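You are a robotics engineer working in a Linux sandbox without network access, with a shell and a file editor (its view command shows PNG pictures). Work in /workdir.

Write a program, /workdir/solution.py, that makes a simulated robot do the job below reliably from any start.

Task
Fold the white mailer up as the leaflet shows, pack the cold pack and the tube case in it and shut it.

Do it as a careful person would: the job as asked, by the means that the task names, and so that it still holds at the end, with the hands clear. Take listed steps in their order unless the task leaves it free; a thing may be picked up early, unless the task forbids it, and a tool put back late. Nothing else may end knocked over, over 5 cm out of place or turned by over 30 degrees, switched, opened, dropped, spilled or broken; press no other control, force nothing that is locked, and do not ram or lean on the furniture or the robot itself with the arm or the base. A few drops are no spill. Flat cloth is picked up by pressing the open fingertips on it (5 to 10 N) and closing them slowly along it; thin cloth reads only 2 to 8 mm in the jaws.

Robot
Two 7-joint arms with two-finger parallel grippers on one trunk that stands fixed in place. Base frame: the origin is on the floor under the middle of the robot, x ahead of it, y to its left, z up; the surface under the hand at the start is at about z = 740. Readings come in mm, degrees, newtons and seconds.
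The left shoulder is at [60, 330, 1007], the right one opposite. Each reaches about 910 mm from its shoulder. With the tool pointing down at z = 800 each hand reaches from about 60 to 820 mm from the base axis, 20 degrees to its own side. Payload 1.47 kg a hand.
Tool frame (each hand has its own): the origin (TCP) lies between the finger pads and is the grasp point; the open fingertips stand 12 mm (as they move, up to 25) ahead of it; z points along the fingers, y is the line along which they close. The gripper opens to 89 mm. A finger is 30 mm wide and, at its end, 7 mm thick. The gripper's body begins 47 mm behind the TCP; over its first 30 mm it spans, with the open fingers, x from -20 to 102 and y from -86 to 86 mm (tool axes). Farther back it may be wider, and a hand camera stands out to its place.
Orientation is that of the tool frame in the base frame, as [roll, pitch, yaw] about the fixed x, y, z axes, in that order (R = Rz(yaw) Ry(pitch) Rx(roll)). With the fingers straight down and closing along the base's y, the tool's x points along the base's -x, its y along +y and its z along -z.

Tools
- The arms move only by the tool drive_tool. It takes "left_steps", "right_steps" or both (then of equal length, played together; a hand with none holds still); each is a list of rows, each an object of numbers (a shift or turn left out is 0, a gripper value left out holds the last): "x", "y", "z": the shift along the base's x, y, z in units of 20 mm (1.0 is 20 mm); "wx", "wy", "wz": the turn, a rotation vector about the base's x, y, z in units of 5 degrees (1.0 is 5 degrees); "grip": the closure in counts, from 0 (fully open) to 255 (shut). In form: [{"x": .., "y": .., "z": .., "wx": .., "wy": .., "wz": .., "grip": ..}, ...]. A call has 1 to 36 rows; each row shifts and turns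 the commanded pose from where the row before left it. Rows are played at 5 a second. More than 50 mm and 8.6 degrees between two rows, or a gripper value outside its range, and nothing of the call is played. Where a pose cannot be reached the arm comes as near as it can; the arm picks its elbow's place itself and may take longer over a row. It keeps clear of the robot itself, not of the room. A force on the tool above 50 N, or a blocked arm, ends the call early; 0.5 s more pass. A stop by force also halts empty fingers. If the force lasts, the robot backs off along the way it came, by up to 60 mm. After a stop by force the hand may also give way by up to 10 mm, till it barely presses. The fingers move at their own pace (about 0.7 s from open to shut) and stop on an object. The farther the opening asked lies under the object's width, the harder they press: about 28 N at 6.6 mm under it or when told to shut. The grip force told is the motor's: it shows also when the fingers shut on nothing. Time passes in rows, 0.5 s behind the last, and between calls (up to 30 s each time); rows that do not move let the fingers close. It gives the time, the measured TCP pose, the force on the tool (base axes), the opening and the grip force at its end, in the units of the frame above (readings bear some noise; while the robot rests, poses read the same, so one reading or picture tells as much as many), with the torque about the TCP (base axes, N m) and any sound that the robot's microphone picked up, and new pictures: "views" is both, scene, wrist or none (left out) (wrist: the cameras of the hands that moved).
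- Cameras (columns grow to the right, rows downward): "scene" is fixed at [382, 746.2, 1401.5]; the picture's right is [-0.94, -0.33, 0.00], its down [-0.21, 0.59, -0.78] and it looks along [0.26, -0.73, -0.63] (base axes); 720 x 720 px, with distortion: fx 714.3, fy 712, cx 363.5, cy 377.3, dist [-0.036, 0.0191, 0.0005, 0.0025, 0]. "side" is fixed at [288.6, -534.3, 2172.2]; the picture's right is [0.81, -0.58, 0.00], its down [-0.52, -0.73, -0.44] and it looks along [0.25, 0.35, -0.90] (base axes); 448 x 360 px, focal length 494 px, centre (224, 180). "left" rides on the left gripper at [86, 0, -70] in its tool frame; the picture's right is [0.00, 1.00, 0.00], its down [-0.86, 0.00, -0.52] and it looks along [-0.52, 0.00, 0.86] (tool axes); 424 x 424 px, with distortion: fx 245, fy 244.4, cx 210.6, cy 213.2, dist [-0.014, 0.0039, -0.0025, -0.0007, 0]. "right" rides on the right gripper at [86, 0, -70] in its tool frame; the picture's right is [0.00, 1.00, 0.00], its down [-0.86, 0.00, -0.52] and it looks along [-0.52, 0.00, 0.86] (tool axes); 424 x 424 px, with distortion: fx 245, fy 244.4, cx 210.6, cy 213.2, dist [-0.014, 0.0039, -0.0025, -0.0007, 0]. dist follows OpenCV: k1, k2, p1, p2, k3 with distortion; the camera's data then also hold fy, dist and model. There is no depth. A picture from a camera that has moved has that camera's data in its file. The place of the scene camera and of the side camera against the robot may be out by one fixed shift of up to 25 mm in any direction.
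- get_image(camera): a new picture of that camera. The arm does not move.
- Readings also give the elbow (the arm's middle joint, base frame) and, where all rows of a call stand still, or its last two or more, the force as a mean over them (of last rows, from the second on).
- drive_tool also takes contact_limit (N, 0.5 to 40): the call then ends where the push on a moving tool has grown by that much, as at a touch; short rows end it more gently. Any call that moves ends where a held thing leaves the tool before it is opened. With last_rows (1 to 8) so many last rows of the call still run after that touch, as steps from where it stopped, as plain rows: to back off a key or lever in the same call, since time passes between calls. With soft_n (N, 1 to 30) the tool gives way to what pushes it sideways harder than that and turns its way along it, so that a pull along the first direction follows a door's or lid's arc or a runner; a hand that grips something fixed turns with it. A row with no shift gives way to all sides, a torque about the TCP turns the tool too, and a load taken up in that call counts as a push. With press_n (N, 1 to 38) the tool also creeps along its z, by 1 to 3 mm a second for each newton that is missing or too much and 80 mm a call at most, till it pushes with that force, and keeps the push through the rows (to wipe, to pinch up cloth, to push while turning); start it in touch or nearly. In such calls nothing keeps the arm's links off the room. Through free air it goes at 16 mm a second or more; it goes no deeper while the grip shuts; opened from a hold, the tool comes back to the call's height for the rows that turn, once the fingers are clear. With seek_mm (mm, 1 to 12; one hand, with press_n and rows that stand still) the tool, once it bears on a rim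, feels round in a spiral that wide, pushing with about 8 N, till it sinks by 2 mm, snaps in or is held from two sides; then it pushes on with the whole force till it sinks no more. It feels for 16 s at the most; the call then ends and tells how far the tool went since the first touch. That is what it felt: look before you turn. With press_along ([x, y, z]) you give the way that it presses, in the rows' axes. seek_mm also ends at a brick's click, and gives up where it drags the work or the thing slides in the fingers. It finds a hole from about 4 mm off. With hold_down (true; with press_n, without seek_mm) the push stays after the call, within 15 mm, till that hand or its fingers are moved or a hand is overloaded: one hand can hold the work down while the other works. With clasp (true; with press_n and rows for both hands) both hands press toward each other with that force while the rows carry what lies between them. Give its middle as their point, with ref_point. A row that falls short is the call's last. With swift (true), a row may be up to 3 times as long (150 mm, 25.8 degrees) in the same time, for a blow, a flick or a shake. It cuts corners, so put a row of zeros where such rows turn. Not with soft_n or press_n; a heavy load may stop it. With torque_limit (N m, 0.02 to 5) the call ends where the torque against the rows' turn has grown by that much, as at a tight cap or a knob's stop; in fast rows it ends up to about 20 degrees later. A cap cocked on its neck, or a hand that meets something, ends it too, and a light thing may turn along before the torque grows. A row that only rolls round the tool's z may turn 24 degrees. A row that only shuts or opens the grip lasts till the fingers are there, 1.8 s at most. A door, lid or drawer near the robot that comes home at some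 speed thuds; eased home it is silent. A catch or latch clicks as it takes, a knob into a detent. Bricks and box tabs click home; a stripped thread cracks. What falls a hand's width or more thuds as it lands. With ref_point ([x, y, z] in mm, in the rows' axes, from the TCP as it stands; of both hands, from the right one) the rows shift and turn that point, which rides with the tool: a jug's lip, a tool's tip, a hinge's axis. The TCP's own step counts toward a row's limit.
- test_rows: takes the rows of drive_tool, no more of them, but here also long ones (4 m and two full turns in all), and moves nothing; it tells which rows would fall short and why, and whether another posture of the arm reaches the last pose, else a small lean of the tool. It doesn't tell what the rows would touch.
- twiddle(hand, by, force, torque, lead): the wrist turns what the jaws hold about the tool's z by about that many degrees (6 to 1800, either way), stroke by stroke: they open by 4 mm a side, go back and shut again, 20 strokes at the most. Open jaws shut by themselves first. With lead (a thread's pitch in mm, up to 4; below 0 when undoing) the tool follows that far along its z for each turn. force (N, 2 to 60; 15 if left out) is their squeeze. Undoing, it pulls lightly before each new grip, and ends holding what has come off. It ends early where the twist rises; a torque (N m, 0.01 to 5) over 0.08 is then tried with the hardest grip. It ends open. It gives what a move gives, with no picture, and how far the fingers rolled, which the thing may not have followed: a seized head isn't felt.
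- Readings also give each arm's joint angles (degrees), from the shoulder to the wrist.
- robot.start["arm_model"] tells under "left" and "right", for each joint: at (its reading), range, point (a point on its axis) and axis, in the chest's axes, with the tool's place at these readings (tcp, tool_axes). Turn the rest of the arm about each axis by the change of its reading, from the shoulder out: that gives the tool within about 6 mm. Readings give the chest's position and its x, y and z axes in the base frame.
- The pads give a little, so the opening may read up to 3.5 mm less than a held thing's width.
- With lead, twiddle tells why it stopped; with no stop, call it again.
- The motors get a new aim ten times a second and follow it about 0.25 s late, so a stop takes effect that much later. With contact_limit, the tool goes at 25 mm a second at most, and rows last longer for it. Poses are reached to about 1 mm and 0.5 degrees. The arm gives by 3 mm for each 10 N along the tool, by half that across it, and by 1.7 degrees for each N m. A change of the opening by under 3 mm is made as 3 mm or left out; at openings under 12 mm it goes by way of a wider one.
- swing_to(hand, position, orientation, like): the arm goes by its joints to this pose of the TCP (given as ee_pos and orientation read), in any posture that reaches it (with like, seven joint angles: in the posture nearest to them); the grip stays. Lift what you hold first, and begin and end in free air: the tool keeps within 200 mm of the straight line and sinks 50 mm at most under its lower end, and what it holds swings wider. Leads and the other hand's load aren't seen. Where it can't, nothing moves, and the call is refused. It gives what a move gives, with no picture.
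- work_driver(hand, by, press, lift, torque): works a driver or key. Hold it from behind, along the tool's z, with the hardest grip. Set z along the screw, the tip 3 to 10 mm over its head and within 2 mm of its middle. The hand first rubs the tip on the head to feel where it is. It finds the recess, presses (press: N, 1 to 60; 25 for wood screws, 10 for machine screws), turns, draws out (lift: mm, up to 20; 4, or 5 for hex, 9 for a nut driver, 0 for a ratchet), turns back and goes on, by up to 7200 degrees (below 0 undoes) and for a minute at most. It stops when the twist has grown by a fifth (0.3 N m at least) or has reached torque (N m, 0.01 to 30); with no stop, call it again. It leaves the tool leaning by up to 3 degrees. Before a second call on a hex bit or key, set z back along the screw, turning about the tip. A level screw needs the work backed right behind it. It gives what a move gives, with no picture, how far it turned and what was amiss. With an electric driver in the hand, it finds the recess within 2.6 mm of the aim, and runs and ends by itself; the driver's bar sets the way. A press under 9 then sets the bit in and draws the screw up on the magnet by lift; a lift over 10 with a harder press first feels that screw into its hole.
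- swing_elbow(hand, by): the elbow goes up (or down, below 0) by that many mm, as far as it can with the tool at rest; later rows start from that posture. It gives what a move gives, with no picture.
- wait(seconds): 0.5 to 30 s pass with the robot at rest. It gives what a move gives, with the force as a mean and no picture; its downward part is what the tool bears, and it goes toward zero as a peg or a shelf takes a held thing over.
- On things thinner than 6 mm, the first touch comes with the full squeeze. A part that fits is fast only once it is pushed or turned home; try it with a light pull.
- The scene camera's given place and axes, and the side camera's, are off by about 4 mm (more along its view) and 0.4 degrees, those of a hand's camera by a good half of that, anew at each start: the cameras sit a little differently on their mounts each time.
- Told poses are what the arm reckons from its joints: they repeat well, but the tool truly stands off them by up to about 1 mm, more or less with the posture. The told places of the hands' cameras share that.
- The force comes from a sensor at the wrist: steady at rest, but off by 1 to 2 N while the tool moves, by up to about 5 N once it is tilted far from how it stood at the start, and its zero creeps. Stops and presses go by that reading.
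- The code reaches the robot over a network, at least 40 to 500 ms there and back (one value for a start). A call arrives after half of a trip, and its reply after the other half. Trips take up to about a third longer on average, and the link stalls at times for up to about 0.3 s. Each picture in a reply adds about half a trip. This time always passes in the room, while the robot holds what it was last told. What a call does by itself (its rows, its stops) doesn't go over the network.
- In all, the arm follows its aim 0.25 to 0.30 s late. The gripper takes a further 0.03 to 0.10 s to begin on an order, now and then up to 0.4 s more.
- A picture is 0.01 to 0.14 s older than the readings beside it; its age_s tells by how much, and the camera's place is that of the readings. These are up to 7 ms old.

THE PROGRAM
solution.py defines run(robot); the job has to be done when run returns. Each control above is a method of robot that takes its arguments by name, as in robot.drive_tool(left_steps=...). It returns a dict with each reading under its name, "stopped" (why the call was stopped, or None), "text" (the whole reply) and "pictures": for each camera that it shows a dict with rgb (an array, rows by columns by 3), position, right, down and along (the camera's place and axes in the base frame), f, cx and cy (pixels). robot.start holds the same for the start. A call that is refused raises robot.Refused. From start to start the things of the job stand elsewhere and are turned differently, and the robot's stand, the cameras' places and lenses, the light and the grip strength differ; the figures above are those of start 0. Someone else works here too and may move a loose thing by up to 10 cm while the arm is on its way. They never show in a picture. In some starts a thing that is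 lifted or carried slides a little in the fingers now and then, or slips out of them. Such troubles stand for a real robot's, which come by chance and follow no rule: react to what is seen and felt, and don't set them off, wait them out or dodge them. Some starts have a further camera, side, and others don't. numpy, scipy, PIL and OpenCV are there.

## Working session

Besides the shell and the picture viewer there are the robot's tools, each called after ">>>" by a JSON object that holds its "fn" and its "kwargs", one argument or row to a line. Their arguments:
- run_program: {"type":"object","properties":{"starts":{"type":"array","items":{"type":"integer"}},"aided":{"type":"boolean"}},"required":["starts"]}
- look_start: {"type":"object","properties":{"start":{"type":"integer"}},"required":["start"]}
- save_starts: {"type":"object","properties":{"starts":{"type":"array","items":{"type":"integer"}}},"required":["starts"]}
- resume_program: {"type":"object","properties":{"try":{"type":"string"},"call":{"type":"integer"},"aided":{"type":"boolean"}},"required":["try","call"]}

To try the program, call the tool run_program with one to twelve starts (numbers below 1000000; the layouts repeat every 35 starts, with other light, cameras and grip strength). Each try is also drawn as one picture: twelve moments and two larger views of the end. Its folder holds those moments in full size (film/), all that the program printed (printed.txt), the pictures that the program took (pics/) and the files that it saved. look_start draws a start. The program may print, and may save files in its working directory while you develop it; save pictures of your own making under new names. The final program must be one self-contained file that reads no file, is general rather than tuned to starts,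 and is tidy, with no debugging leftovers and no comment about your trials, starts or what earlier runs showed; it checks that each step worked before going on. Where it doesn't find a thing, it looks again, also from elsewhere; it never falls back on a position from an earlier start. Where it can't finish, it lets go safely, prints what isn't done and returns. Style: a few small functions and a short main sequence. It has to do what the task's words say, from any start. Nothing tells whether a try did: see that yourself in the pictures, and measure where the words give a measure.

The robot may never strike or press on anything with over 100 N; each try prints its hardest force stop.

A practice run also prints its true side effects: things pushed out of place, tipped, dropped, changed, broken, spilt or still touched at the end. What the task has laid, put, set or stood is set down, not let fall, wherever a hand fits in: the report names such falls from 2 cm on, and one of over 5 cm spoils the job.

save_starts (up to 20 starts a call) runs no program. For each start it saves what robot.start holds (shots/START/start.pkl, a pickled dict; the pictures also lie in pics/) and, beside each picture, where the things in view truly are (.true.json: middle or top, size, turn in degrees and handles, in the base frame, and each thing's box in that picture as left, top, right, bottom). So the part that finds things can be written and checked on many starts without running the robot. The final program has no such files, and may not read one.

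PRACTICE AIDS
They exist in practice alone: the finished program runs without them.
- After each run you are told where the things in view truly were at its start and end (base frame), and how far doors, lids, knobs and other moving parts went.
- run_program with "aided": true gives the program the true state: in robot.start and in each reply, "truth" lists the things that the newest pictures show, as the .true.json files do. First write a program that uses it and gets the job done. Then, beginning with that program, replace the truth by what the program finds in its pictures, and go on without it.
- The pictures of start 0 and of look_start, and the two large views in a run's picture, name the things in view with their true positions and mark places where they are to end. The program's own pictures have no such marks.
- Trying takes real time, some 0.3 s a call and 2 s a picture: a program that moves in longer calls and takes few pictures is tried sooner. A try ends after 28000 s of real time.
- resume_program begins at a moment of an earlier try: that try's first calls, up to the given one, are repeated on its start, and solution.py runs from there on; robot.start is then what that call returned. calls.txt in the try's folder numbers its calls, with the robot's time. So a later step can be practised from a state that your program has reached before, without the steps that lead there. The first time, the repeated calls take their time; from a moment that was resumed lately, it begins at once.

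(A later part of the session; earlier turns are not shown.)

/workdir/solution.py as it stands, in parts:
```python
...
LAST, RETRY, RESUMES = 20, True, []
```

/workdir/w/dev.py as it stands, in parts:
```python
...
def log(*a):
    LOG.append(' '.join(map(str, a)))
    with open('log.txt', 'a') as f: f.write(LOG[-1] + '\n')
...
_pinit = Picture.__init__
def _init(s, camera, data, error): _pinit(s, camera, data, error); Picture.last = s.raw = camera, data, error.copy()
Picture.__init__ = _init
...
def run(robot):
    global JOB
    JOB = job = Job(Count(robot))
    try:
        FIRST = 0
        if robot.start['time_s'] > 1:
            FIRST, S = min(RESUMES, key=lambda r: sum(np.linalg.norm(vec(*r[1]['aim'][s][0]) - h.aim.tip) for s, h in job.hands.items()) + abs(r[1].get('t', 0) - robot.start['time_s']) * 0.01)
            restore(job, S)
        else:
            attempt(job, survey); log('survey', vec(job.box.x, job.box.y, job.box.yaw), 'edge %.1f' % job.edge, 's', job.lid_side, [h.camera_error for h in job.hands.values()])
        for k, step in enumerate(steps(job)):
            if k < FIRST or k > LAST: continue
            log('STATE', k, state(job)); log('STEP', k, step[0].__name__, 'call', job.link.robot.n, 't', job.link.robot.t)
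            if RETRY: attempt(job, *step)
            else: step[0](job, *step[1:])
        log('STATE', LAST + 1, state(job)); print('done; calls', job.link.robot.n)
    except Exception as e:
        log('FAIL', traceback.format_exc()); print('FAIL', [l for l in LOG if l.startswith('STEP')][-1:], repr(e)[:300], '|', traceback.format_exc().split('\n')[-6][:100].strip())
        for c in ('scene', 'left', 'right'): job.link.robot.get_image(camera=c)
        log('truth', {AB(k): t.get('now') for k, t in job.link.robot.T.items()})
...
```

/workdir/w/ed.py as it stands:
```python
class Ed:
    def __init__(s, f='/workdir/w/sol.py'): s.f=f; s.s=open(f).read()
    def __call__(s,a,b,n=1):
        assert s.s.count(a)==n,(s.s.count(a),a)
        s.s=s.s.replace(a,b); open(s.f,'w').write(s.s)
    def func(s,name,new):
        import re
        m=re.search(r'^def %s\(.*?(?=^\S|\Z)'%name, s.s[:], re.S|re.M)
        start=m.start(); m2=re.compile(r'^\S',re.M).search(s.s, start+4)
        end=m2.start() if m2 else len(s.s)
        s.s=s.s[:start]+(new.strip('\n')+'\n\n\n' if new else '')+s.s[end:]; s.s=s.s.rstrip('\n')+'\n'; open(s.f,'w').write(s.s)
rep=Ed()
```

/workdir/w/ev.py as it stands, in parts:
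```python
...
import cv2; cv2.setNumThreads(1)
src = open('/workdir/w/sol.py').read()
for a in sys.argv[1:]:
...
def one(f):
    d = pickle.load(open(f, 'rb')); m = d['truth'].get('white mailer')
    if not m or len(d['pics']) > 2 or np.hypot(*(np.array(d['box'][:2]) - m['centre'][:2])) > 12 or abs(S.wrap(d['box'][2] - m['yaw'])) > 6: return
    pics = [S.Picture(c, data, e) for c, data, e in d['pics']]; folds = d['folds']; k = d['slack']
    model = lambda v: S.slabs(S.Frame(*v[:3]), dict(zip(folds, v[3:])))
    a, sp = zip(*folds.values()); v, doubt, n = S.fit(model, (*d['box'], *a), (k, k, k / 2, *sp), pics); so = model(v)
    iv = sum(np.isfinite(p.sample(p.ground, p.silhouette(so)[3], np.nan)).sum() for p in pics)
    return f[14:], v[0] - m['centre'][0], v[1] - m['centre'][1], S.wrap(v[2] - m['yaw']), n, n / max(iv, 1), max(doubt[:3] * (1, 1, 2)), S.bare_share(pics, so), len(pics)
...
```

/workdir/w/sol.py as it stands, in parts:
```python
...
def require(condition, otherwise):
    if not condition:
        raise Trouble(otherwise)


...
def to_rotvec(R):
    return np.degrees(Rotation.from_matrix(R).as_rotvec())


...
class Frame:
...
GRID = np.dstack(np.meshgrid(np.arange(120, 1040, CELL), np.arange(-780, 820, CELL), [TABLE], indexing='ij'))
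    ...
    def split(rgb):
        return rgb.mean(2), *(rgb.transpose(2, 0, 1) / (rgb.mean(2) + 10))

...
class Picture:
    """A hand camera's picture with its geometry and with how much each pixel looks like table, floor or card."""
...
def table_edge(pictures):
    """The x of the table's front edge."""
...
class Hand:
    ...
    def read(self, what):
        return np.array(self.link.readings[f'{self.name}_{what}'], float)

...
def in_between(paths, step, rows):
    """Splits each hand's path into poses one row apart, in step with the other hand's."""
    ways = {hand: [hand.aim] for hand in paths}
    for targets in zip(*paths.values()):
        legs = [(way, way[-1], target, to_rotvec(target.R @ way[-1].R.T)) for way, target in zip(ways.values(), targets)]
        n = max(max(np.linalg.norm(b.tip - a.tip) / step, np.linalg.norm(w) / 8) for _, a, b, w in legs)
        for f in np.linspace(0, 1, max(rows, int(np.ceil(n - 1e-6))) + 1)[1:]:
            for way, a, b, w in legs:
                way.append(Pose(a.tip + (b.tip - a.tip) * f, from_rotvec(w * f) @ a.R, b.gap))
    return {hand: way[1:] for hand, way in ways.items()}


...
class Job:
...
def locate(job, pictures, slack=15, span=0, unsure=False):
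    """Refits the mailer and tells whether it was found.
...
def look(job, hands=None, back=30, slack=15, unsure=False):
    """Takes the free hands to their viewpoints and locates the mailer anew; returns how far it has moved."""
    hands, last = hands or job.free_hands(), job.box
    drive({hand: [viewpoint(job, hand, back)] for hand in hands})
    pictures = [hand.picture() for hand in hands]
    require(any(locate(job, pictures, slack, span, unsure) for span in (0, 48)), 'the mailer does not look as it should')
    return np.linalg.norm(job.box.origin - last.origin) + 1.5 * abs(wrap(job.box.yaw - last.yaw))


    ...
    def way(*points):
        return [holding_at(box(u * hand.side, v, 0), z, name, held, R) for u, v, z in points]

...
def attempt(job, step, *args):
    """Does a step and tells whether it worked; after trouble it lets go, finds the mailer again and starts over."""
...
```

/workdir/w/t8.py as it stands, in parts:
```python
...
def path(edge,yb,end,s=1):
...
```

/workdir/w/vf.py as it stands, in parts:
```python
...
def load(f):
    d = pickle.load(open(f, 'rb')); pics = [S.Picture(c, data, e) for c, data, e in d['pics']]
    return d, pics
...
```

```bash
cd /workdir/w; sed -n '465p;583p' sol.py; python3 - <<'E'
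from ed import rep, Ed
rep('''        legs = [(way, way[-1], target, to_rotvec(target.R @ way[-1].R.T)) for way, target in zip(ways.values(), targets)]
''','''        legs = [(way, way[-1], to, to_rotvec(to.R @ way[-1].R.T)) for way, to in zip(ways.values(), targets)]
''')
rep('''    require(any(locate(job, pictures, slack, span, unsure) for span in (0, 48)), 'the mailer does not look as it should')
''','''    found = any(locate(job, pictures, slack, span, unsure) for span in (0, 48))
    require(found, 'the mailer does not look as it should')
''')
d=Ed('/workdir/w/dev.py')
d("def _init(s, camera, data, error): _pinit(s, camera, data, error); Picture.last = s.raw = camera, data, error.copy()","def _init(s, data, error): _pinit(s, data, error); Picture.last = s.raw = None, data, error.copy()")
d("if RETRY: attempt(job, *step)","if RETRY: assert attempt(job, *step)")
d("            attempt(job, survey); log(","            assert attempt(job, survey); log(")
E
sed -i 's/S.Picture(c, data, e)/S.Picture(data, e)/' ev.py vf.py
cat > lint.py <<'E'
import ast,sys,re,builtins
src=open(sys.argv[1]).read(); t=ast.parse(src)
names=[n.name for n in ast.walk(t) if isinstance(n,(ast.FunctionDef,ast.ClassDef))]
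names+=[x.id for n in t.body if isinstance(n,ast.Assign) for tg in n.targets for x in ast.walk(tg) if isinstance(x,ast.Name)]
names+=[(a.asname or a.name) for n in t.body if isinstance(n,(ast.Import,ast.ImportFrom)) for a in n.names]
for n in names:
    if len(re.findall(r'\b%s\b'%re.escape(n),src))<2 and not n.startswith('__'): print('unused',n)
for f in ast.walk(t):
    if isinstance(f,ast.FunctionDef):
        st={x.id for x in ast.walk(f) if isinstance(x,ast.Name) and isinstance(x.ctx,ast.Store)}|{a.arg for a in f.args.args}
        ld={x.id for x in ast.walk(f) if isinstance(x,ast.Name) and isinstance(x.ctx,ast.Load)}
        for n in st-ld-{'_','self'}: print(f.name,'unused local',n)
allst={x.id for x in ast.walk(t) if isinstance(x,ast.Name) and isinstance(x.ctx,ast.Store)}|set(names)|{a.arg for x in ast.walk(t) if isinstance(x,ast.arguments) for a in x.args+x.kwonlyargs+[y for y in (x.vararg,x.kwarg) if y]}|set(dir(builtins))|{x.name for x in ast.walk(t) if isinstance(x,ast.ExceptHandler)}
for x in ast.walk(t):
    if isinstance(x,ast.Name) and x.id not in allst: print('undefined',x.id,x.lineno)
for i,l in enumerate(src.split('\n'),1):
    if len(l)>120: print('long',i,len(l))
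E
python3 lint.py sol.py; python3 - <<'E'
import sys; sys.path.insert(0,'/workdir/w')
import importlib, numpy as np, pickle
import sol, sol_v4
print(sol.GRID.shape, np.abs(sol.GRID-sol_v4.GRID).max())
import glob
for f in sorted(glob.glob('/workdir/runs/069_*/fit005_15.pkl')):
    d=pickle.load(open(f,'rb')); e=pickle.load(open(f.replace('005','008'),'rb'))
    P=[sol.Picture(x,y) for _,x,y in d['pics']+e['pics']]; Q=[sol_v4.Picture(c,x,y) for c,x,y in d['pics']+e['pics']]
    print(f[-30:], round(sol.table_edge(P),1), round(sol_v4.table_edge(Q),1))
E
cp sol.py ../solution.py
```

```text
        legs = [(way, way[-1], target, to_rotvec(target.R @ way[-1].R.T)) for way, target in zip(ways.values(), targets)]
    require(any(locate(job, pictures, slack, span, unsure) for span in (0, 48)), 'the mailer does not look as it should')
unused run
(230, 400, 3) 0.0
runs/069_start35/fit005_15.pkl 443.2 443.2
runs/069_start36/fit005_15.pkl 390.7 390.7
runs/069_start38/fit005_15.pkl 392.7 392.7
runs/069_start40/fit005_15.pkl 394.4 394.4
runs/069_start42/fit005_15.pkl 392.7 392.7
runs/069_start44/fit005_15.pkl 293.9 293.9
runs/069_start45/fit005_15.pkl 394.3 394.3
runs/069_start46/fit005_15.pkl 447.7 447.7
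runs/069_start50/fit005_15.pkl 394.0 394.0
runs/069_start54/fit005_15.pkl 294.2 294.2
```

>>> {"fn": "run_program", "kwargs": {
  "starts": [51,52,57,58,60,61,63,64,65,66,67,68]
}}

```text
start 51: the program ran to its end; ended at 714 s after 332 calls; force stops 0; side effects: none; picture: runs/070_start51/film.png
truly, at the start (base frame, mm): white mailer middle [596.0, 60.0, 741.0], turned -57.0 degrees; cold pack middle [667.0, 372.0, 748.0], turned 65.0 degrees; white mailer inside top [599.0, 62.0, 743.0], turned -57.0 degrees; tube case middle [564.0, -367.0, 751.0], turned 56.0 degrees; white mailer right front ear middle [588.0, -82.0, 741.0], turned to -0.0 degrees (shut 90.0, open 0.0); white mailer front wall middle [525.0, 13.0, 741.0], turned to 0.0 degrees (shut 90.0, open 0.0); white mailer right outer wall middle [665.0, -45.0, 741.0], turned to -0.0 degrees (shut 90.0, open 0.0); white mailer left front ear middle [463.0, 108.0, 741.0], turned to -0.0 degrees (shut 90.0, open 0.0); white mailer right wall top middle [684.0, -74.0, 741.0], turned to 0.0 degrees (shut 90.0, open 0.0); white mailer right inner wall middle [703.0, -102.0, 741.0], turned to 0.0 degrees (shut 90.0, open 0.0); white mailer left outer wall middle [527.0, 164.0, 741.0], turned to -0.0 degrees (shut 90.0, open 0.0); white mailer right back ear middle [729.0, 11.0, 741.0], turned to 0.0 degrees (shut 90.0, open 0.0); white mailer back wall middle [668.0, 107.0, 741.0], turned to -0.0 degrees (shut 90.0, open 0.0); white mailer left wall top middle [508.0, 193.0, 741.0], turned to 0.0 degrees (shut 90.0, open 0.0); white mailer left inner wall middle [489.0, 222.0, 741.0], turned to 0.0 degrees (shut 90.0, open 0.0); white mailer left back ear middle [604.0, 201.0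, 741.0], turned to 0.0 degrees (shut 90.0, open 0.0)
truly, at the end (base frame, mm): white mailer middle [524.0, -1.0, 741.0], turned 91.0 degrees; cold pack middle [531.0, 3.0, 751.0], turned 91.0 degrees; white mailer inside top [520.0, -1.0, 743.0], turned 91.0 degrees; tube case middle [527.0, 1.0, 771.0], turned 92.0 degrees; white mailer right wall top middle [523.0, 90.0, 805.0], turned to 80.5 degrees (shut 90.0, open 0.0); white mailer left wall top middle [525.0, -91.0, 805.0], turned to 80.6 degrees (shut 90.0, open 0.0); white mailer left lid wing middle [524.0, -83.0, 779.0], turned to 89.2 degrees (shut 90.0, open 0.0); white mailer right lid wing middle [522.0, 79.0, 779.0], turned to 96.2 degrees (shut 90.0, open 0.0); white mailer left back ear middle [496.0, -91.0, 771.0], turned to 89.5 degrees (shut 90.0, open 0.0); white mailer right back ear middle [493.0, 89.0, 771.0], turned to 89.5 degrees (shut 90.0, open 0.0); white mailer right outer wall middle [523.0, 93.0, 773.0], turned to 89.6 degrees (shut 90.0, open 0.0); white mailer right inner wall middle [523.0, 86.0, 775.0], turned to 98.7 degrees (shut 90.0, open 0.0); white mailer left outer wall middle [526.0, -94.0, 773.0], turned to 89.6 degrees (shut 90.0, open 0.0); white mailer left inner wall middle [525.0, -87.0, 775.0], turned to 98.6 degrees (shut 90.0, open 0.0); white mailer right front ear middle [554.0, 90.0, 772.0], turned to 89.5 degrees (shut 90.0, open 0.0); white mailer lid middle [524.0, -1.0, 802.0], turned to 91.3 degrees (shut 90.0, open 0.0)
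truly, parts that move: white mailer right front ear turns from 90 (shut) to 0 (open) degrees: -0 at the start, -5.3 to 160.1 on the way, 89.5 at the end; white mailer front wall turns from 90 (shut) to 0 (open) degrees: 0 at the start, 0 to 137.3 on the way, 89.2 at the end; white mailer right outer wall turns from 90 (shut) to 0 (open) degrees: -0 at the start, -0 to 90.4 on the way, 89.6 at the end; white mailer left front ear turns from 90 (shut) to 0 (open) degrees: -0 at the start, -5.3 to 159.8 on the way, 89.5 at the end; white mailer right wall top turns from 90 (shut) to 0 (open) degrees: 0 at the start, 0 to 98.6 on the way, 80.5 at the end; white mailer right inner wall turns from 90 (shut) to 0 (open) degrees: 0 at the start, 0 to 110 on the way, 98.7 at the end; white mailer left outer wall turns from 90 (shut) to 0 (open) degrees: -0 at the start, -0.4 to 90.3 on the way, 89.6 at the end; white mailer right back ear turns from 90 (shut) to 0 (open) degrees: 0 at the start, -25.4 to 167.8 on the way, 89.5 at the end
The mailer is folded, packed and shut.

start 52: the program ran to its end; ended at 752 s after 346 calls; force stops 0; side effects: none; picture: runs/070_start52/film.png
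truly, at the start (base frame, mm): white mailer middle [589.0, 20.0, 741.0], turned -102.0 degrees; cold pack middle [727.0, 368.0, 748.0], turned 61.0 degrees; white mailer inside top [593.0, 19.0, 743.0], turned -102.0 degrees; tube case middle [561.0, -279.0, 751.0], turned 98.0 degrees; white mailer right front ear middle [482.0, -73.0, 741.0], turned to -0.0 degrees (shut 90.0, open 0.0); white mailer right inner wall middle [547.0, -169.0, 741.0], turned to 0.0 degrees (shut 90.0, open 0.0); white mailer right wall top middle [554.0, -136.0, 741.0], turned to 0.0 degrees (shut 90.0, open 0.0); white mailer right outer wall middle [562.0, -102.0, 741.0], turned to -0.0 degrees (shut 90.0, open 0.0); white mailer front wall middle [506.0, 39.0, 741.0], turned to 0.0 degrees (shut 90.0, open 0.0); white mailer right back ear middle [646.0, -109.0, 741.0], turned to 0.0 degrees (shut 90.0, open 0.0); white mailer back wall middle [672.0, 2.0, 741.0], turned to -0.0 degrees (shut 90.0, open 0.0); white mailer right lid wing middle [732.0, -119.0, 741.0], turned to 0.0 degrees (shut 90.0, open 0.0); white mailer left front ear middle [531.0, 149.0, 741.0], turned to -0.0 degrees (shut 90.0, open 0.0)
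truly, at the end (base frame, mm): white mailer middle [525.0, -1.0, 741.0], turned 90.0 degrees; cold pack middle [530.0, 4.0, 751.0], turned 89.0 degrees; white mailer inside top [521.0, -1.0, 743.0], turned 90.0 degrees; tube case middle [528.0, 0.0, 771.0], turned 90.0 degrees; white mailer right wall top middle [526.0, 90.0, 805.0], turned to 80.1 degrees (shut 90.0, open 0.0); white mailer left wall top middle [525.0, -91.0, 805.0], turned to 80.5 degrees (shut 90.0, open 0.0); white mailer right lid wing middle [525.0, 82.0, 779.0], turned to 89.3 degrees (shut 90.0, open 0.0); white mailer right back ear middle [496.0, 90.0, 771.0], turned to 89.5 degrees (shut 90.0, open 0.0); white mailer left lid wing middle [524.0, -80.0, 779.0], turned to 95.8 degrees (shut 90.0, open 0.0); white mailer left back ear middle [495.0, -91.0, 771.0], turned to 89.5 degrees (shut 90.0, open 0.0); white mailer left outer wall middle [525.0, -94.0, 773.0], turned to 89.6 degrees (shut 90.0, open 0.0); white mailer right outer wall middle [526.0, 93.0, 773.0], turned to 89.6 degrees (shut 90.0, open 0.0); white mailer right inner wall middle [526.0, 86.0, 775.0], turned to 99.2 degrees (shut 90.0, open 0.0); white mailer left inner wall middle [525.0, -87.0, 775.0], turned to 98.8 degrees (shut 90.0, open 0.0); white mailer left front ear middle [555.0, -91.0, 772.0], turned to 89.5 degrees (shut 90.0, open 0.0); white mailer right front ear middle [557.0, 89.0, 772.0], turned to 89.5 degrees (shut 90.0, open 0.0)
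truly, parts that move: white mailer right front ear turns from 90 (shut) to 0 (open) degrees: -0 at the start, -5 to 161.1 on the way, 89.5 at the end; white mailer right inner wall turns from 90 (shut) to 0 (open) degrees: 0 at the start, 0 to 109.7 on the way, 99.2 at the end; white mailer right wall top turns from 90 (shut) to 0 (open) degrees: 0 at the start, 0 to 99.2 on the way, 80.1 at the end; white mailer right outer wall turns from 90 (shut) to 0 (open) degrees: -0 at the start, -0.4 to 90.4 on the way, 89.6 at the end; white mailer front wall turns from 90 (shut) to 0 (open) degrees: 0 at the start, 0 to 137.2 on the way, 89.2 at the end; white mailer right back ear turns from 90 (shut) to 0 (open) degrees: 0 at the start, -25 to 168.1 on the way, 89.5 at the end; white mailer back wall turns from 90 (shut) to 0 (open) degrees: -0 at the start, -0.1 to 145.3 on the way, 91.2 at the end; white mailer right lid wing turns from 90 (shut) to 0 (open) degrees: 0 at the start, -8.6 to 172 on the way, 89.3 at the end
set_aside: the tube case is not under the hand
The mailer is folded, packed and shut.

start 57: the program ran to its end; ended at 833 s after 358 calls; force stops 0; side effects: none; picture: runs/070_start57/film.png
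truly, at the start (base frame, mm): white mailer middle [523.0, 208.0, 741.0], turned 130.0 degrees; cold pack middle [442.0, 457.0, 748.0], turned 105.0 degrees; white mailer inside top [520.0, 205.0, 743.0], turned 130.0 degrees; tube case middle [444.0, -192.0, 751.0], turned 165.0 degrees; white mailer left lid wing middle [460.0, 18.0, 741.0], turned to 0.0 degrees (shut 90.0, open 0.0); white mailer right inner wall middle [398.0, 357.0, 741.0], turned to 0.0 degrees (shut 90.0, open 0.0); white mailer right wall top middle [420.0, 330.0, 741.0], turned to 0.0 degrees (shut 90.0, open 0.0); white mailer left back ear middle [531.0, 67.0, 741.0], turned to 0.0 degrees (shut 90.0, open 0.0); white mailer right outer wall middle [442.0, 304.0, 741.0], turned to -0.0 degrees (shut 90.0, open 0.0); white mailer lid middle [393.0, 99.0, 741.0], turned to -0.0 degrees (shut 90.0, open 0.0); white mailer right front ear middle [514.0, 349.0, 741.0], turned to -0.0 degrees (shut 90.0, open 0.0); white mailer tuck flap middle [331.0, 48.0, 741.0], turned to -0.0 degrees (shut 90.0, open 0.0); white mailer back wall middle [457.0, 153.0, 741.0], turned to -0.0 degrees (shut 90.0, open 0.0); white mailer right back ear middle [385.0, 241.0, 741.0], turned to 0.0 degrees (shut 90.0, open 0.0); white mailer left outer wall middle [603.0, 112.0, 741.0], turned to -0.0 degrees (shut 90.0, open 0.0); white mailer left wall top middle [625.0, 85.0, 741.0], turned to 0.0 degrees (shut 90.0, open 0.0)
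truly, at the end (base frame, mm): white mailer middle [462.0, -8.0, 741.0], turned 91.0 degrees; cold pack middle [465.0, -2.0, 751.0], turned 91.0 degrees; white mailer inside top [458.0, -8.0, 743.0], turned 91.0 degrees; tube case middle [463.0, -7.0, 771.0], turned 91.0 degrees; white mailer right wall top middle [461.0, 82.0, 805.0], turned to 80.0 degrees (shut 90.0, open 0.0); white mailer left wall top middle [464.0, -98.0, 805.0], turned to 80.2 degrees (shut 90.0, open 0.0); white mailer right lid wing middle [460.0, 74.0, 779.0], turned to 90.1 degrees (shut 90.0, open 0.0); white mailer right back ear middle [431.0, 82.0, 771.0], turned to 89.9 degrees (shut 90.0, open 0.0); white mailer left back ear middle [434.0, -98.0, 771.0], turned to 89.5 degrees (shut 90.0, open 0.0); white mailer left lid wing middle [462.0, -87.0, 779.0], turned to 95.8 degrees (shut 90.0, open 0.0); white mailer right outer wall middle [461.0, 86.0, 773.0], turned to 89.7 degrees (shut 90.0, open 0.0); white mailer right inner wall middle [461.0, 79.0, 775.0], turned to 99.2 degrees (shut 90.0, open 0.0); white mailer left outer wall middle [464.0, -101.0, 773.0], turned to 89.6 degrees (shut 90.0, open 0.0); white mailer left inner wall middle [463.0, -94.0, 775.0], turned to 99.1 degrees (shut 90.0, open 0.0); white mailer right front ear middle [491.0, 83.0, 772.0], turned to 89.5 degrees (shut 90.0, open 0.0); white mailer lid middle [462.0, -8.0, 802.0], turned to 91.3 degrees (shut 90.0, open 0.0)
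truly, parts that move: white mailer left lid wing turns from 90 (shut) to 0 (open) degrees: 0 at the start, 0 to 172 on the way, 95.8 at the end; white mailer right inner wall turns from 90 (shut) to 0 (open) degrees: 0 at the start, 0 to 110 on the way, 99.2 at the end; white mailer right wall top turns from 90 (shut) to 0 (open) degrees: 0 at the start, 0 to 99 on the way, 80 at the end; white mailer left back ear turns from 90 (shut) to 0 (open) degrees: 0 at the start, -28.5 to 166.7 on the way, 89.5 at the end; white mailer right outer wall turns from 90 (shut) to 0 (open) degrees: -0 at the start, -0 to 90.4 on the way, 89.7 at the end; white mailer lid turns from 90 (shut) to 0 (open) degrees: -0 at the start, -34.3 to 91.3 on the way, 91.3 at the end; white mailer right front ear turns from 90 (shut) to 0 (open) degrees: -0 at the start, -6.3 to 158.3 on the way, 89.5 at the end; white mailer tuck flap turns from 90 (shut) to 0 (open) degrees: -0 at the start, -0 to 121.3 on the way, 88.3 at the end
The mailer is folded, packed and shut.

start 58: the program ran to its end; ended at 797 s after 386 calls; force stops 0; side effects: none; picture: runs/070_start58/film.png
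truly, at the start (base frame, mm): white mailer middle [529.0, -8.0, 741.0], turned 134.0 degrees; cold pack middle [667.0, 195.0, 748.0], turned -101.0 degrees; white mailer inside top [526.0, -11.0, 743.0], turned 134.0 degrees; tube case middle [565.0, -421.0, 751.0], turned 111.0 degrees; white mailer left lid wing middle [480.0, -202.0, 741.0], turned to 0.0 degrees (shut 90.0, open 0.0); white mailer left back ear middle [547.0, -149.0, 741.0], turned to 0.0 degrees (shut 90.0, open 0.0); white mailer lid middle [407.0, -126.0, 741.0], turned to -0.0 degrees (shut 90.0, open 0.0); white mailer right wall top middle [418.0, 107.0, 741.0], turned to 0.0 degrees (shut 90.0, open 0.0); white mailer right inner wall middle [395.0, 132.0, 741.0], turned to 0.0 degrees (shut 90.0, open 0.0); white mailer right outer wall middle [442.0, 82.0, 741.0], turned to -0.0 degrees (shut 90.0, open 0.0); white mailer right front ear middle [511.0, 132.0, 741.0], turned to -0.0 degrees (shut 90.0, open 0.0); white mailer tuck flap middle [349.0, -181.0, 741.0], turned to -0.0 degrees (shut 90.0, open 0.0); white mailer back wall middle [467.0, -68.0, 741.0], turned to -0.0 degrees (shut 90.0, open 0.0); white mailer left outer wall middle [616.0, -98.0, 741.0], turned to -0.0 degrees (shut 90.0, open 0.0); white mailer right back ear middle [390.0, 16.0, 741.0], turned to 0.0 degrees (shut 90.0, open 0.0); white mailer left wall top middle [640.0, -124.0, 741.0], turned to 0.0 degrees (shut 90.0, open 0.0)
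truly, at the end (base frame, mm): white mailer middle [480.0, -2.0, 741.0], turned 90.0 degrees; cold pack middle [486.0, -5.0, 751.0], turned -90.0 degrees; white mailer inside top [476.0, -2.0, 743.0], turned 90.0 degrees; tube case middle [483.0, 0.0, 771.0], turned 90.0 degrees; white mailer left wall top middle [480.0, -93.0, 805.0], turned to 80.5 degrees (shut 90.0, open 0.0); white mailer right wall top middle [480.0, 88.0, 805.0], turned to 80.4 degrees (shut 90.0, open 0.0); white mailer left lid wing middle [479.0, -83.0, 779.0], turned to 94.7 degrees (shut 90.0, open 0.0); white mailer left back ear middle [450.0, -92.0, 771.0], turned to 89.5 degrees (shut 90.0, open 0.0); white mailer right lid wing middle [479.0, 80.0, 779.0], turned to 89.4 degrees (shut 90.0, open 0.0); white mailer right back ear middle [451.0, 88.0, 771.0], turned to 89.5 degrees (shut 90.0, open 0.0); white mailer left outer wall middle [480.0, -96.0, 773.0], turned to 89.6 degrees (shut 90.0, open 0.0); white mailer left inner wall middle [480.0, -89.0, 775.0], turned to 98.8 degrees (shut 90.0, open 0.0); white mailer right outer wall middle [480.0, 91.0, 773.0], turned to 89.6 degrees (shut 90.0, open 0.0); white mailer right inner wall middle [480.0, 84.0, 775.0], turned to 98.9 degrees (shut 90.0, open 0.0); white mailer lid middle [480.0, -2.0, 802.0], turned to 91.3 degrees (shut 90.0, open 0.0); white mailer left front ear middle [510.0, -93.0, 772.0], turned to 89.5 degrees (shut 90.0, open 0.0)
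truly, parts that move: white mailer left lid wing turns from 90 (shut) to 0 (open) degrees: 0 at the start, 0 to 172 on the way, 94.7 at the end; white mailer left back ear turns from 90 (shut) to 0 (open) degrees: 0 at the start, -26.4 to 164.6 on the way, 89.5 at the end; white mailer lid turns from 90 (shut) to 0 (open) degrees: -0 at the start, -34.9 to 91.3 on the way, 91.3 at the end; white mailer right wall top turns from 90 (shut) to 0 (open) degrees: 0 at the start, 0 to 98.7 on the way, 80.4 at the end; white mailer right inner wall turns from 90 (shut) to 0 (open) degrees: 0 at the start, 0 to 110.5 on the way, 98.9 at the end; white mailer right outer wall turns from 90 (shut) to 0 (open) degrees: -0 at the start, -0.4 to 90.4 on the way, 89.6 at the end; white mailer right front ear turns from 90 (shut) to 0 (open) degrees: -0 at the start, -7 to 162.5 on the way, 89.5 at the end; white mailer tuck flap turns from 90 (shut) to 0 (open) degrees: -0 at the start, -0 to 120.6 on the way, 88.3 at the end
set_aside: the tube case is not under the hand
pack: stopped in row 10 (left hand): the held thing left the tool; the commanded pose is now the measured one
The mailer is folded, packed and shut.

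start 60: the program ran to its end; ended at 706 s after 345 calls; force stops 0; side effects: none; picture: runs/070_start60/film.png
truly, at the start (base frame, mm): white mailer middle [489.0, -24.0, 741.0], turned -71.0 degrees; cold pack middle [685.0, 270.0, 748.0], turned -31.0 degrees; white mailer inside top [492.0, -23.0, 743.0], turned -71.0 degrees; tube case middle [473.0, -330.0, 751.0], turned -124.0 degrees; white mailer right inner wall middle [552.0, -207.0, 741.0], turned to 0.0 degrees (shut 90.0, open 0.0); white mailer right wall top middle [541.0, -175.0, 741.0], turned to 0.0 degrees (shut 90.0, open 0.0); white mailer left inner wall middle [425.0, 159.0, 741.0], turned to 0.0 degrees (shut 90.0, open 0.0); white mailer left wall top middle [436.0, 127.0, 741.0], turned to 0.0 degrees (shut 90.0, open 0.0); white mailer right outer wall middle [530.0, -142.0, 741.0], turned to -0.0 degrees (shut 90.0, open 0.0); white mailer left outer wall middle [448.0, 94.0, 741.0], turned to -0.0 degrees (shut 90.0, open 0.0); white mailer right front ear middle [447.0, -159.0, 741.0], turned to -0.0 degrees (shut 90.0, open 0.0); white mailer left back ear middle [531.0, 111.0, 741.0], turned to 0.0 degrees (shut 90.0, open 0.0); white mailer left front ear middle [372.0, 56.0, 741.0], turned to -0.0 degrees (shut 90.0, open 0.0); white mailer right back ear middle [605.0, -104.0, 741.0], turned to 0.0 degrees (shut 90.0, open 0.0); white mailer left lid wing middle [614.0, 131.0, 741.0], turned to 0.0 degrees (shut 90.0, open 0.0); white mailer back wall middle [570.0, 4.0, 741.0], turned to -0.0 degrees (shut 90.0, open 0.0)
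truly, at the end (base frame, mm): white mailer middle [472.0, 5.0, 741.0], turned 91.0 degrees; cold pack middle [478.0, 12.0, 751.0], turned 91.0 degrees; white mailer inside top [468.0, 5.0, 743.0], turned 91.0 degrees; tube case middle [475.0, 4.0, 771.0], turned -89.0 degrees; white mailer right wall top middle [471.0, 95.0, 805.0], turned to 80.7 degrees (shut 90.0, open 0.0); white mailer left wall top middle [474.0, -85.0, 805.0], turned to 81.8 degrees (shut 90.0, open 0.0); white mailer right lid wing middle [470.0, 84.0, 779.0], turned to 96.1 degrees (shut 90.0, open 0.0); white mailer right back ear middle [441.0, 94.0, 771.0], turned to 89.5 degrees (shut 90.0, open 0.0); white mailer left lid wing middle [473.0, -78.0, 779.0], turned to 89.1 degrees (shut 90.0, open 0.0); white mailer left back ear middle [445.0, -86.0, 771.0], turned to 89.5 degrees (shut 90.0, open 0.0); white mailer right outer wall middle [471.0, 98.0, 773.0], turned to 89.6 degrees (shut 90.0, open 0.0); white mailer right inner wall middle [471.0, 91.0, 775.0], turned to 98.6 degrees (shut 90.0, open 0.0); white mailer left outer wall middle [474.0, -89.0, 773.0], turned to 89.6 degrees (shut 90.0, open 0.0); white mailer left inner wall middle [474.0, -82.0, 775.0], turned to 97.5 degrees (shut 90.0, open 0.0); white mailer right front ear middle [501.0, 95.0, 772.0], turned to 89.5 degrees (shut 90.0, open 0.0); white mailer lid middle [472.0, 5.0, 802.0], turned to 91.3 degrees (shut 90.0, open 0.0)
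truly, parts that move: white mailer right inner wall turns from 90 (shut) to 0 (open) degrees: 0 at the start, 0 to 110 on the way, 98.6 at the end; white mailer right wall top turns from 90 (shut) to 0 (open) degrees: 0 at the start, 0 to 99 on the way, 80.7 at the end; white mailer left inner wall turns from 90 (shut) to 0 (open) degrees: 0 at the start, 0 to 100 on the way, 97.5 at the end; white mailer left wall top turns from 90 (shut) to 0 (open) degrees: 0 at the start, 0 to 98.5 on the way, 81.8 at the end; white mailer right outer wall turns from 90 (shut) to 0 (open) degrees: -0 at the start, -0 to 90.4 on the way, 89.6 at the end; white mailer left outer wall turns from 90 (shut) to 0 (open) degrees: -0 at the start, -0.4 to 90.2 on the way, 89.6 at the end; white mailer right front ear turns from 90 (shut) to 0 (open) degrees: -0 at the start, -5.9 to 162.1 on the way, 89.5 at the end; white mailer left back ear turns from 90 (shut) to 0 (open) degrees: 0 at the start, -28.2 to 169.8 on the way, 89.5 at the end
pack: the cold pack is not under the hand
The mailer is folded, packed and shut.

start 61: the program ran to its end; ended at 748 s after 325 calls; force stops 0; side effects: none; picture: runs/070_start61/film.png
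truly, at the start (base frame, mm): white mailer middle [477.0, 80.0, 741.0], turned -105.0 degrees; cold pack middle [631.0, 398.0, 748.0], turned -144.0 degrees; white mailer inside top [481.0, 79.0, 743.0], turned -105.0 degrees; tube case middle [458.0, -292.0, 751.0], turned -69.0 degrees; white mailer right inner wall middle [426.0, -107.0, 741.0], turned to 0.0 degrees (shut 90.0, open 0.0); white mailer left front ear middle [425.0, 212.0, 741.0], turned to -0.0 degrees (shut 90.0, open 0.0); white mailer right wall top middle [435.0, -74.0, 741.0], turned to 0.0 degrees (shut 90.0, open 0.0); white mailer right outer wall middle [444.0, -40.0, 741.0], turned to -0.0 degrees (shut 90.0, open 0.0); white mailer left outer wall middle [510.0, 201.0, 741.0], turned to -0.0 degrees (shut 90.0, open 0.0); white mailer front wall middle [395.0, 103.0, 741.0], turned to 0.0 degrees (shut 90.0, open 0.0); white mailer left wall top middle [519.0, 235.0, 741.0], turned to 0.0 degrees (shut 90.0, open 0.0); white mailer right back ear middle [528.0, -51.0, 741.0], turned to 0.0 degrees (shut 90.0, open 0.0); white mailer left inner wall middle [528.0, 268.0, 741.0], turned to 0.0 degrees (shut 90.0, open 0.0); white mailer right front ear middle [366.0, -7.0, 741.0], turned to -0.0 degrees (shut 90.0, open 0.0); white mailer left back ear middle [588.0, 168.0, 741.0], turned to 0.0 degrees (shut 90.0, open 0.0); white mailer right lid wing middle [613.0, -66.0, 741.0], turned to 0.0 degrees (shut 90.0, open 0.0)
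truly, at the end (base frame, mm): white mailer middle [471.0, -2.0, 741.0], turned 89.0 degrees; cold pack middle [476.0, -4.0, 751.0], turned -91.0 degrees; white mailer inside top [467.0, -2.0, 743.0], turned 89.0 degrees; tube case middle [475.0, -2.0, 771.0], turned -91.0 degrees; white mailer left wall top middle [469.0, -92.0, 805.0], turned to 81.1 degrees (shut 90.0, open 0.0); white mailer right wall top middle [472.0, 88.0, 805.0], turned to 80.5 degrees (shut 90.0, open 0.0); white mailer right lid wing middle [471.0, 81.0, 779.0], turned to 89.2 degrees (shut 90.0, open 0.0); white mailer left lid wing middle [468.0, -81.0, 779.0], turned to 96.4 degrees (shut 90.0, open 0.0); white mailer left back ear middle [439.0, -91.0, 771.0], turned to 89.5 degrees (shut 90.0, open 0.0); white mailer right back ear middle [443.0, 89.0, 771.0], turned to 89.5 degrees (shut 90.0, open 0.0); white mailer left outer wall middle [469.0, -95.0, 773.0], turned to 89.6 degrees (shut 90.0, open 0.0); white mailer left inner wall middle [469.0, -88.0, 775.0], turned to 98.1 degrees (shut 90.0, open 0.0); white mailer right outer wall middle [472.0, 92.0, 773.0], turned to 89.6 degrees (shut 90.0, open 0.0); white mailer right inner wall middle [472.0, 85.0, 775.0], turned to 98.8 degrees (shut 90.0, open 0.0); white mailer left front ear middle [499.0, -92.0, 772.0], turned to 89.5 degrees (shut 90.0, open 0.0); white mailer lid middle [470.0, -2.0, 802.0], turned to 91.3 degrees (shut 90.0, open 0.0)
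truly, parts that move: white mailer right inner wall turns from 90 (shut) to 0 (open) degrees: 0 at the start, 0 to 107.7 on the way, 98.8 at the end; white mailer left front ear turns from 90 (shut) to 0 (open) degrees: -0 at the start, -6.1 to 158.3 on the way, 89.5 at the end; white mailer right wall top turns from 90 (shut) to 0 (open) degrees: 0 at the start, -0.1 to 98.6 on the way, 80.5 at the end; white mailer right outer wall turns from 90 (shut) to 0 (open) degrees: -0 at the start, -0.5 to 90.4 on the way, 89.6 at the end; white mailer left outer wall turns from 90 (shut) to 0 (open) degrees: -0 at the start, -0 to 90.2 on the way, 89.6 at the end; white mailer front wall turns from 90 (shut) to 0 (open) degrees: 0 at the start, 0 to 137.7 on the way, 89.2 at the end; white mailer left wall top turns from 90 (shut) to 0 (open) degrees: 0 at the start, 0 to 96.8 on the way, 81.1 at the end; white mailer right back ear turns from 90 (shut) to 0 (open) degrees: 0 at the start, -27.9 to 165.4 on the way, 89.5 at the end
The mailer is folded, packed and shut.

start 63: the program ran to its end; ended at 938 s after 476 calls; force stops 0; side effects: none; picture: runs/070_start63/film.png
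truly, at the start (base frame, mm): white mailer middle [430.0, -35.0, 741.0], turned -122.0 degrees; cold pack middle [400.0, 400.0, 748.0], turned -160.0 degrees; white mailer inside top [433.0, -37.0, 743.0], turned -122.0 degrees; tube case middle [521.0, -292.0, 751.0], turned -6.0 degrees; white mailer left inner wall middle [533.0, 129.0, 741.0], turned to 0.0 degrees (shut 90.0, open 0.0); white mailer left wall top middle [515.0, 101.0, 741.0], turned to 0.0 degrees (shut 90.0, open 0.0); white mailer left front ear middle [419.0, 106.0, 741.0], turned to -0.0 degrees (shut 90.0, open 0.0); white mailer left outer wall middle [496.0, 71.0, 741.0], turned to -0.0 degrees (shut 90.0, open 0.0); white mailer right back ear middle [440.0, -176.0, 741.0], turned to 0.0 degrees (shut 90.0, open 0.0); white mailer right outer wall middle [363.0, -140.0, 741.0], turned to -0.0 degrees (shut 90.0, open 0.0); white mailer right wall top middle [344.0, -170.0, 741.0], turned to 0.0 degrees (shut 90.0, open 0.0); white mailer right lid wing middle [517.0, -214.0, 741.0], turned to 0.0 degrees (shut 90.0, open 0.0); white mailer right inner wall middle [326.0, -199.0, 741.0], turned to 0.0 degrees (shut 90.0, open 0.0); white mailer back wall middle [502.0, -80.0, 741.0], turned to -0.0 degrees (shut 90.0, open 0.0); white mailer left back ear middle [561.0, 17.0, 741.0], turned to 0.0 degrees (shut 90.0, open 0.0); white mailer lid middle [573.0, -125.0, 741.0], turned to -0.0 degrees (shut 90.0, open 0.0)
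truly, at the end (base frame, mm): white mailer middle [491.0, -4.0, 741.0], turned 92.0 degrees; cold pack middle [516.0, -8.0, 751.0], turned -88.0 degrees; white mailer inside top [487.0, -4.0, 743.0], turned 92.0 degrees; tube case middle [575.0, -51.0, 751.0], turned -91.0 degrees; white mailer tuck flap middle [394.0, -7.0, 922.0], turned to 48.5 degrees (shut 90.0, open 0.0); white mailer left lid wing middle [433.0, -85.0, 862.0], turned to 96.3 degrees (shut 90.0, open 0.0); white mailer left wall top middle [493.0, -94.0, 805.0], turned to 80.3 degrees (shut 90.0, open 0.0); white mailer lid middle [410.0, -6.0, 850.0], turned to -28.6 degrees (shut 90.0, open 0.0); white mailer right lid wing middle [428.0, 76.0, 862.0], turned to 89.5 degrees (shut 90.0, open 0.0); white mailer front wall middle [545.0, -2.0, 773.0], turned to 89.4 degrees (shut 90.0, open 0.0); white mailer left front ear middle [524.0, -93.0, 772.0], turned to 89.5 degrees (shut 90.0, open 0.0); white mailer left inner wall middle [493.0, -90.0, 775.0], turned to 99.0 degrees (shut 90.0, open 0.0); white mailer left outer wall middle [494.0, -97.0, 773.0], turned to 89.6 degrees (shut 90.0, open 0.0); white mailer right wall top middle [488.0, 86.0, 805.0], turned to 80.2 degrees (shut 90.0, open 0.0); white mailer left back ear middle [463.0, -95.0, 772.0], turned to 89.5 degrees (shut 90.0, open 0.0); white mailer back wall middle [436.0, -6.0, 773.0], turned to 89.4 degrees (shut 90.0, open 0.0)
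truly, parts that move: white mailer left inner wall turns from 90 (shut) to 0 (open) degrees: 0 at the start, 0 to 109.3 on the way, 99 at the end; white mailer left wall top turns from 90 (shut) to 0 (open) degrees: 0 at the start, 0 to 99 on the way, 80.3 at the end; white mailer left front ear turns from 90 (shut) to 0 (open) degrees: -0 at the start, -5.9 to 160.4 on the way, 89.5 at the end; white mailer left outer wall turns from 90 (shut) to 0 (open) degrees: -0 at the start, -0 to 90.3 on the way, 89.6 at the end; white mailer right back ear turns from 90 (shut) to 0 (open) degrees: 0 at the start, -30.3 to 167.8 on the way, 89.5 at the end; white mailer right outer wall turns from 90 (shut) to 0 (open) degrees: -0 at the start, -0 to 90.4 on the way, 89.6 at the end; white mailer right wall top turns from 90 (shut) to 0 (open) degrees: 0 at the start, 0 to 99.3 on the way, 80.2 at the end; white mailer right lid wing turns from 90 (shut) to 0 (open) degrees: 0 at the start, -8.9 to 172 on the way, 89.5 at the end
pack: stopped in row 7 (right hand): the held thing left the tool; the commanded pose is now the measured one
pack: the fingers meet something at the tube case
pack: the fingers meet something at the tube case
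pack: the fingers meet something at the tube case
pack: the fingers meet something at the tube case
pack: the fingers meet something at the tube case
Not done: pack, shut lid.

start 64: the program ran to its end; ended at 752 s after 342 calls; force stops 0; side effects: none; picture: runs/070_start64/film.png
truly, at the start (base frame, mm): white mailer middle [575.0, 196.0, 741.0], turned 66.0 degrees; cold pack middle [645.0, 515.0, 748.0], turned 141.0 degrees; white mailer inside top [571.0, 198.0, 743.0], turned 66.0 degrees; tube case middle [715.0, -132.0, 751.0], turned -104.0 degrees; white mailer right lid wing middle [462.0, 361.0, 741.0], turned to 0.0 degrees (shut 90.0, open 0.0); white mailer right back ear middle [544.0, 334.0, 741.0], turned to 0.0 degrees (shut 90.0, open 0.0); white mailer lid middle [420.0, 265.0, 741.0], turned to -0.0 degrees (shut 90.0, open 0.0); white mailer tuck flap middle [346.0, 297.0, 741.0], turned to -0.0 degrees (shut 90.0, open 0.0); white mailer back wall middle [496.0, 231.0, 741.0], turned to -0.0 degrees (shut 90.0, open 0.0); white mailer right outer wall middle [625.0, 311.0, 741.0], turned to -0.0 degrees (shut 90.0, open 0.0); white mailer right wall top middle [639.0, 343.0, 741.0], turned to 0.0 degrees (shut 90.0, open 0.0); white mailer right inner wall middle [653.0, 374.0, 741.0], turned to 0.0 degrees (shut 90.0, open 0.0); white mailer left lid wing middle [377.0, 168.0, 741.0], turned to 0.0 degrees (shut 90.0, open 0.0); white mailer left back ear middle [452.0, 126.0, 741.0], turned to 0.0 degrees (shut 90.0, open 0.0); white mailer right front ear middle [698.0, 267.0, 741.0], turned to -0.0 degrees (shut 90.0, open 0.0); white mailer front wall middle [653.0, 162.0, 741.0], turned to 0.0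 degrees (shut 90.0, open 0.0)
truly, at the end (base frame, mm): white mailer middle [472.0, 4.0, 741.0], turned 91.0 degrees; cold pack middle [476.0, 0.0, 751.0], turned -90.0 degrees; white mailer inside top [468.0, 3.0, 743.0], turned 91.0 degrees; tube case middle [475.0, 2.0, 771.0], turned -90.0 degrees; white mailer right wall top middle [471.0, 94.0, 805.0], turned to 80.9 degrees (shut 90.0, open 0.0); white mailer left wall top middle [472.0, -87.0, 805.0], turned to 81.2 degrees (shut 90.0, open 0.0); white mailer right lid wing middle [470.0, 83.0, 779.0], turned to 96.2 degrees (shut 90.0, open 0.0); white mailer right back ear middle [441.0, 93.0, 771.0], turned to 89.5 degrees (shut 90.0, open 0.0); white mailer left lid wing middle [471.0, -79.0, 779.0], turned to 89.1 degrees (shut 90.0, open 0.0); white mailer left back ear middle [443.0, -87.0, 771.0], turned to 89.5 degrees (shut 90.0, open 0.0); white mailer right outer wall middle [471.0, 97.0, 773.0], turned to 89.6 degrees (shut 90.0, open 0.0); white mailer right inner wall middle [471.0, 90.0, 775.0], turned to 98.4 degrees (shut 90.0, open 0.0); white mailer left outer wall middle [472.0, -90.0, 773.0], turned to 89.6 degrees (shut 90.0, open 0.0); white mailer left inner wall middle [472.0, -83.0, 775.0], turned to 98.1 degrees (shut 90.0, open 0.0); white mailer right front ear middle [501.0, 94.0, 772.0], turned to 89.5 degrees (shut 90.0, open 0.0); white mailer lid middle [471.0, 4.0, 802.0], turned to 91.3 degrees (shut 90.0, open 0.0)
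truly, parts that move: white mailer right lid wing turns from 90 (shut) to 0 (open) degrees: 0 at the start, 0 to 172 on the way, 96.2 at the end; white mailer right back ear turns from 90 (shut) to 0 (open) degrees: 0 at the start, -27.9 to 166.4 on the way, 89.5 at the end; white mailer lid turns from 90 (shut) to 0 (open) degrees: -0 at the start, -35 to 91.3 on the way, 91.3 at the end; white mailer tuck flap turns from 90 (shut) to 0 (open) degrees: -0 at the start, -0 to 120.5 on the way, 88.3 at the end; white mailer back wall turns from 90 (shut) to 0 (open) degrees: -0 at the start, -0.1 to 146.7 on the way, 91.2 at the end; white mailer right outer wall turns from 90 (shut) to 0 (open) degrees: -0 at the start, -0 to 90.4 on the way, 89.6 at the end; white mailer right wall top turns from 90 (shut) to 0 (open) degrees: 0 at the start, 0 to 98.7 on the way, 80.9 at the end; white mailer right inner wall turns from 90 (shut) to 0 (open) degrees: 0 at the start, 0 to 108.3 on the way, 98.4 at the end
pack: the cold pack is not under the hand
The mailer is folded, packed and shut.

start 65: the program ran to its end; ended at 731 s after 332 calls; force stops 0; side effects: none; picture: runs/070_start65/film.png
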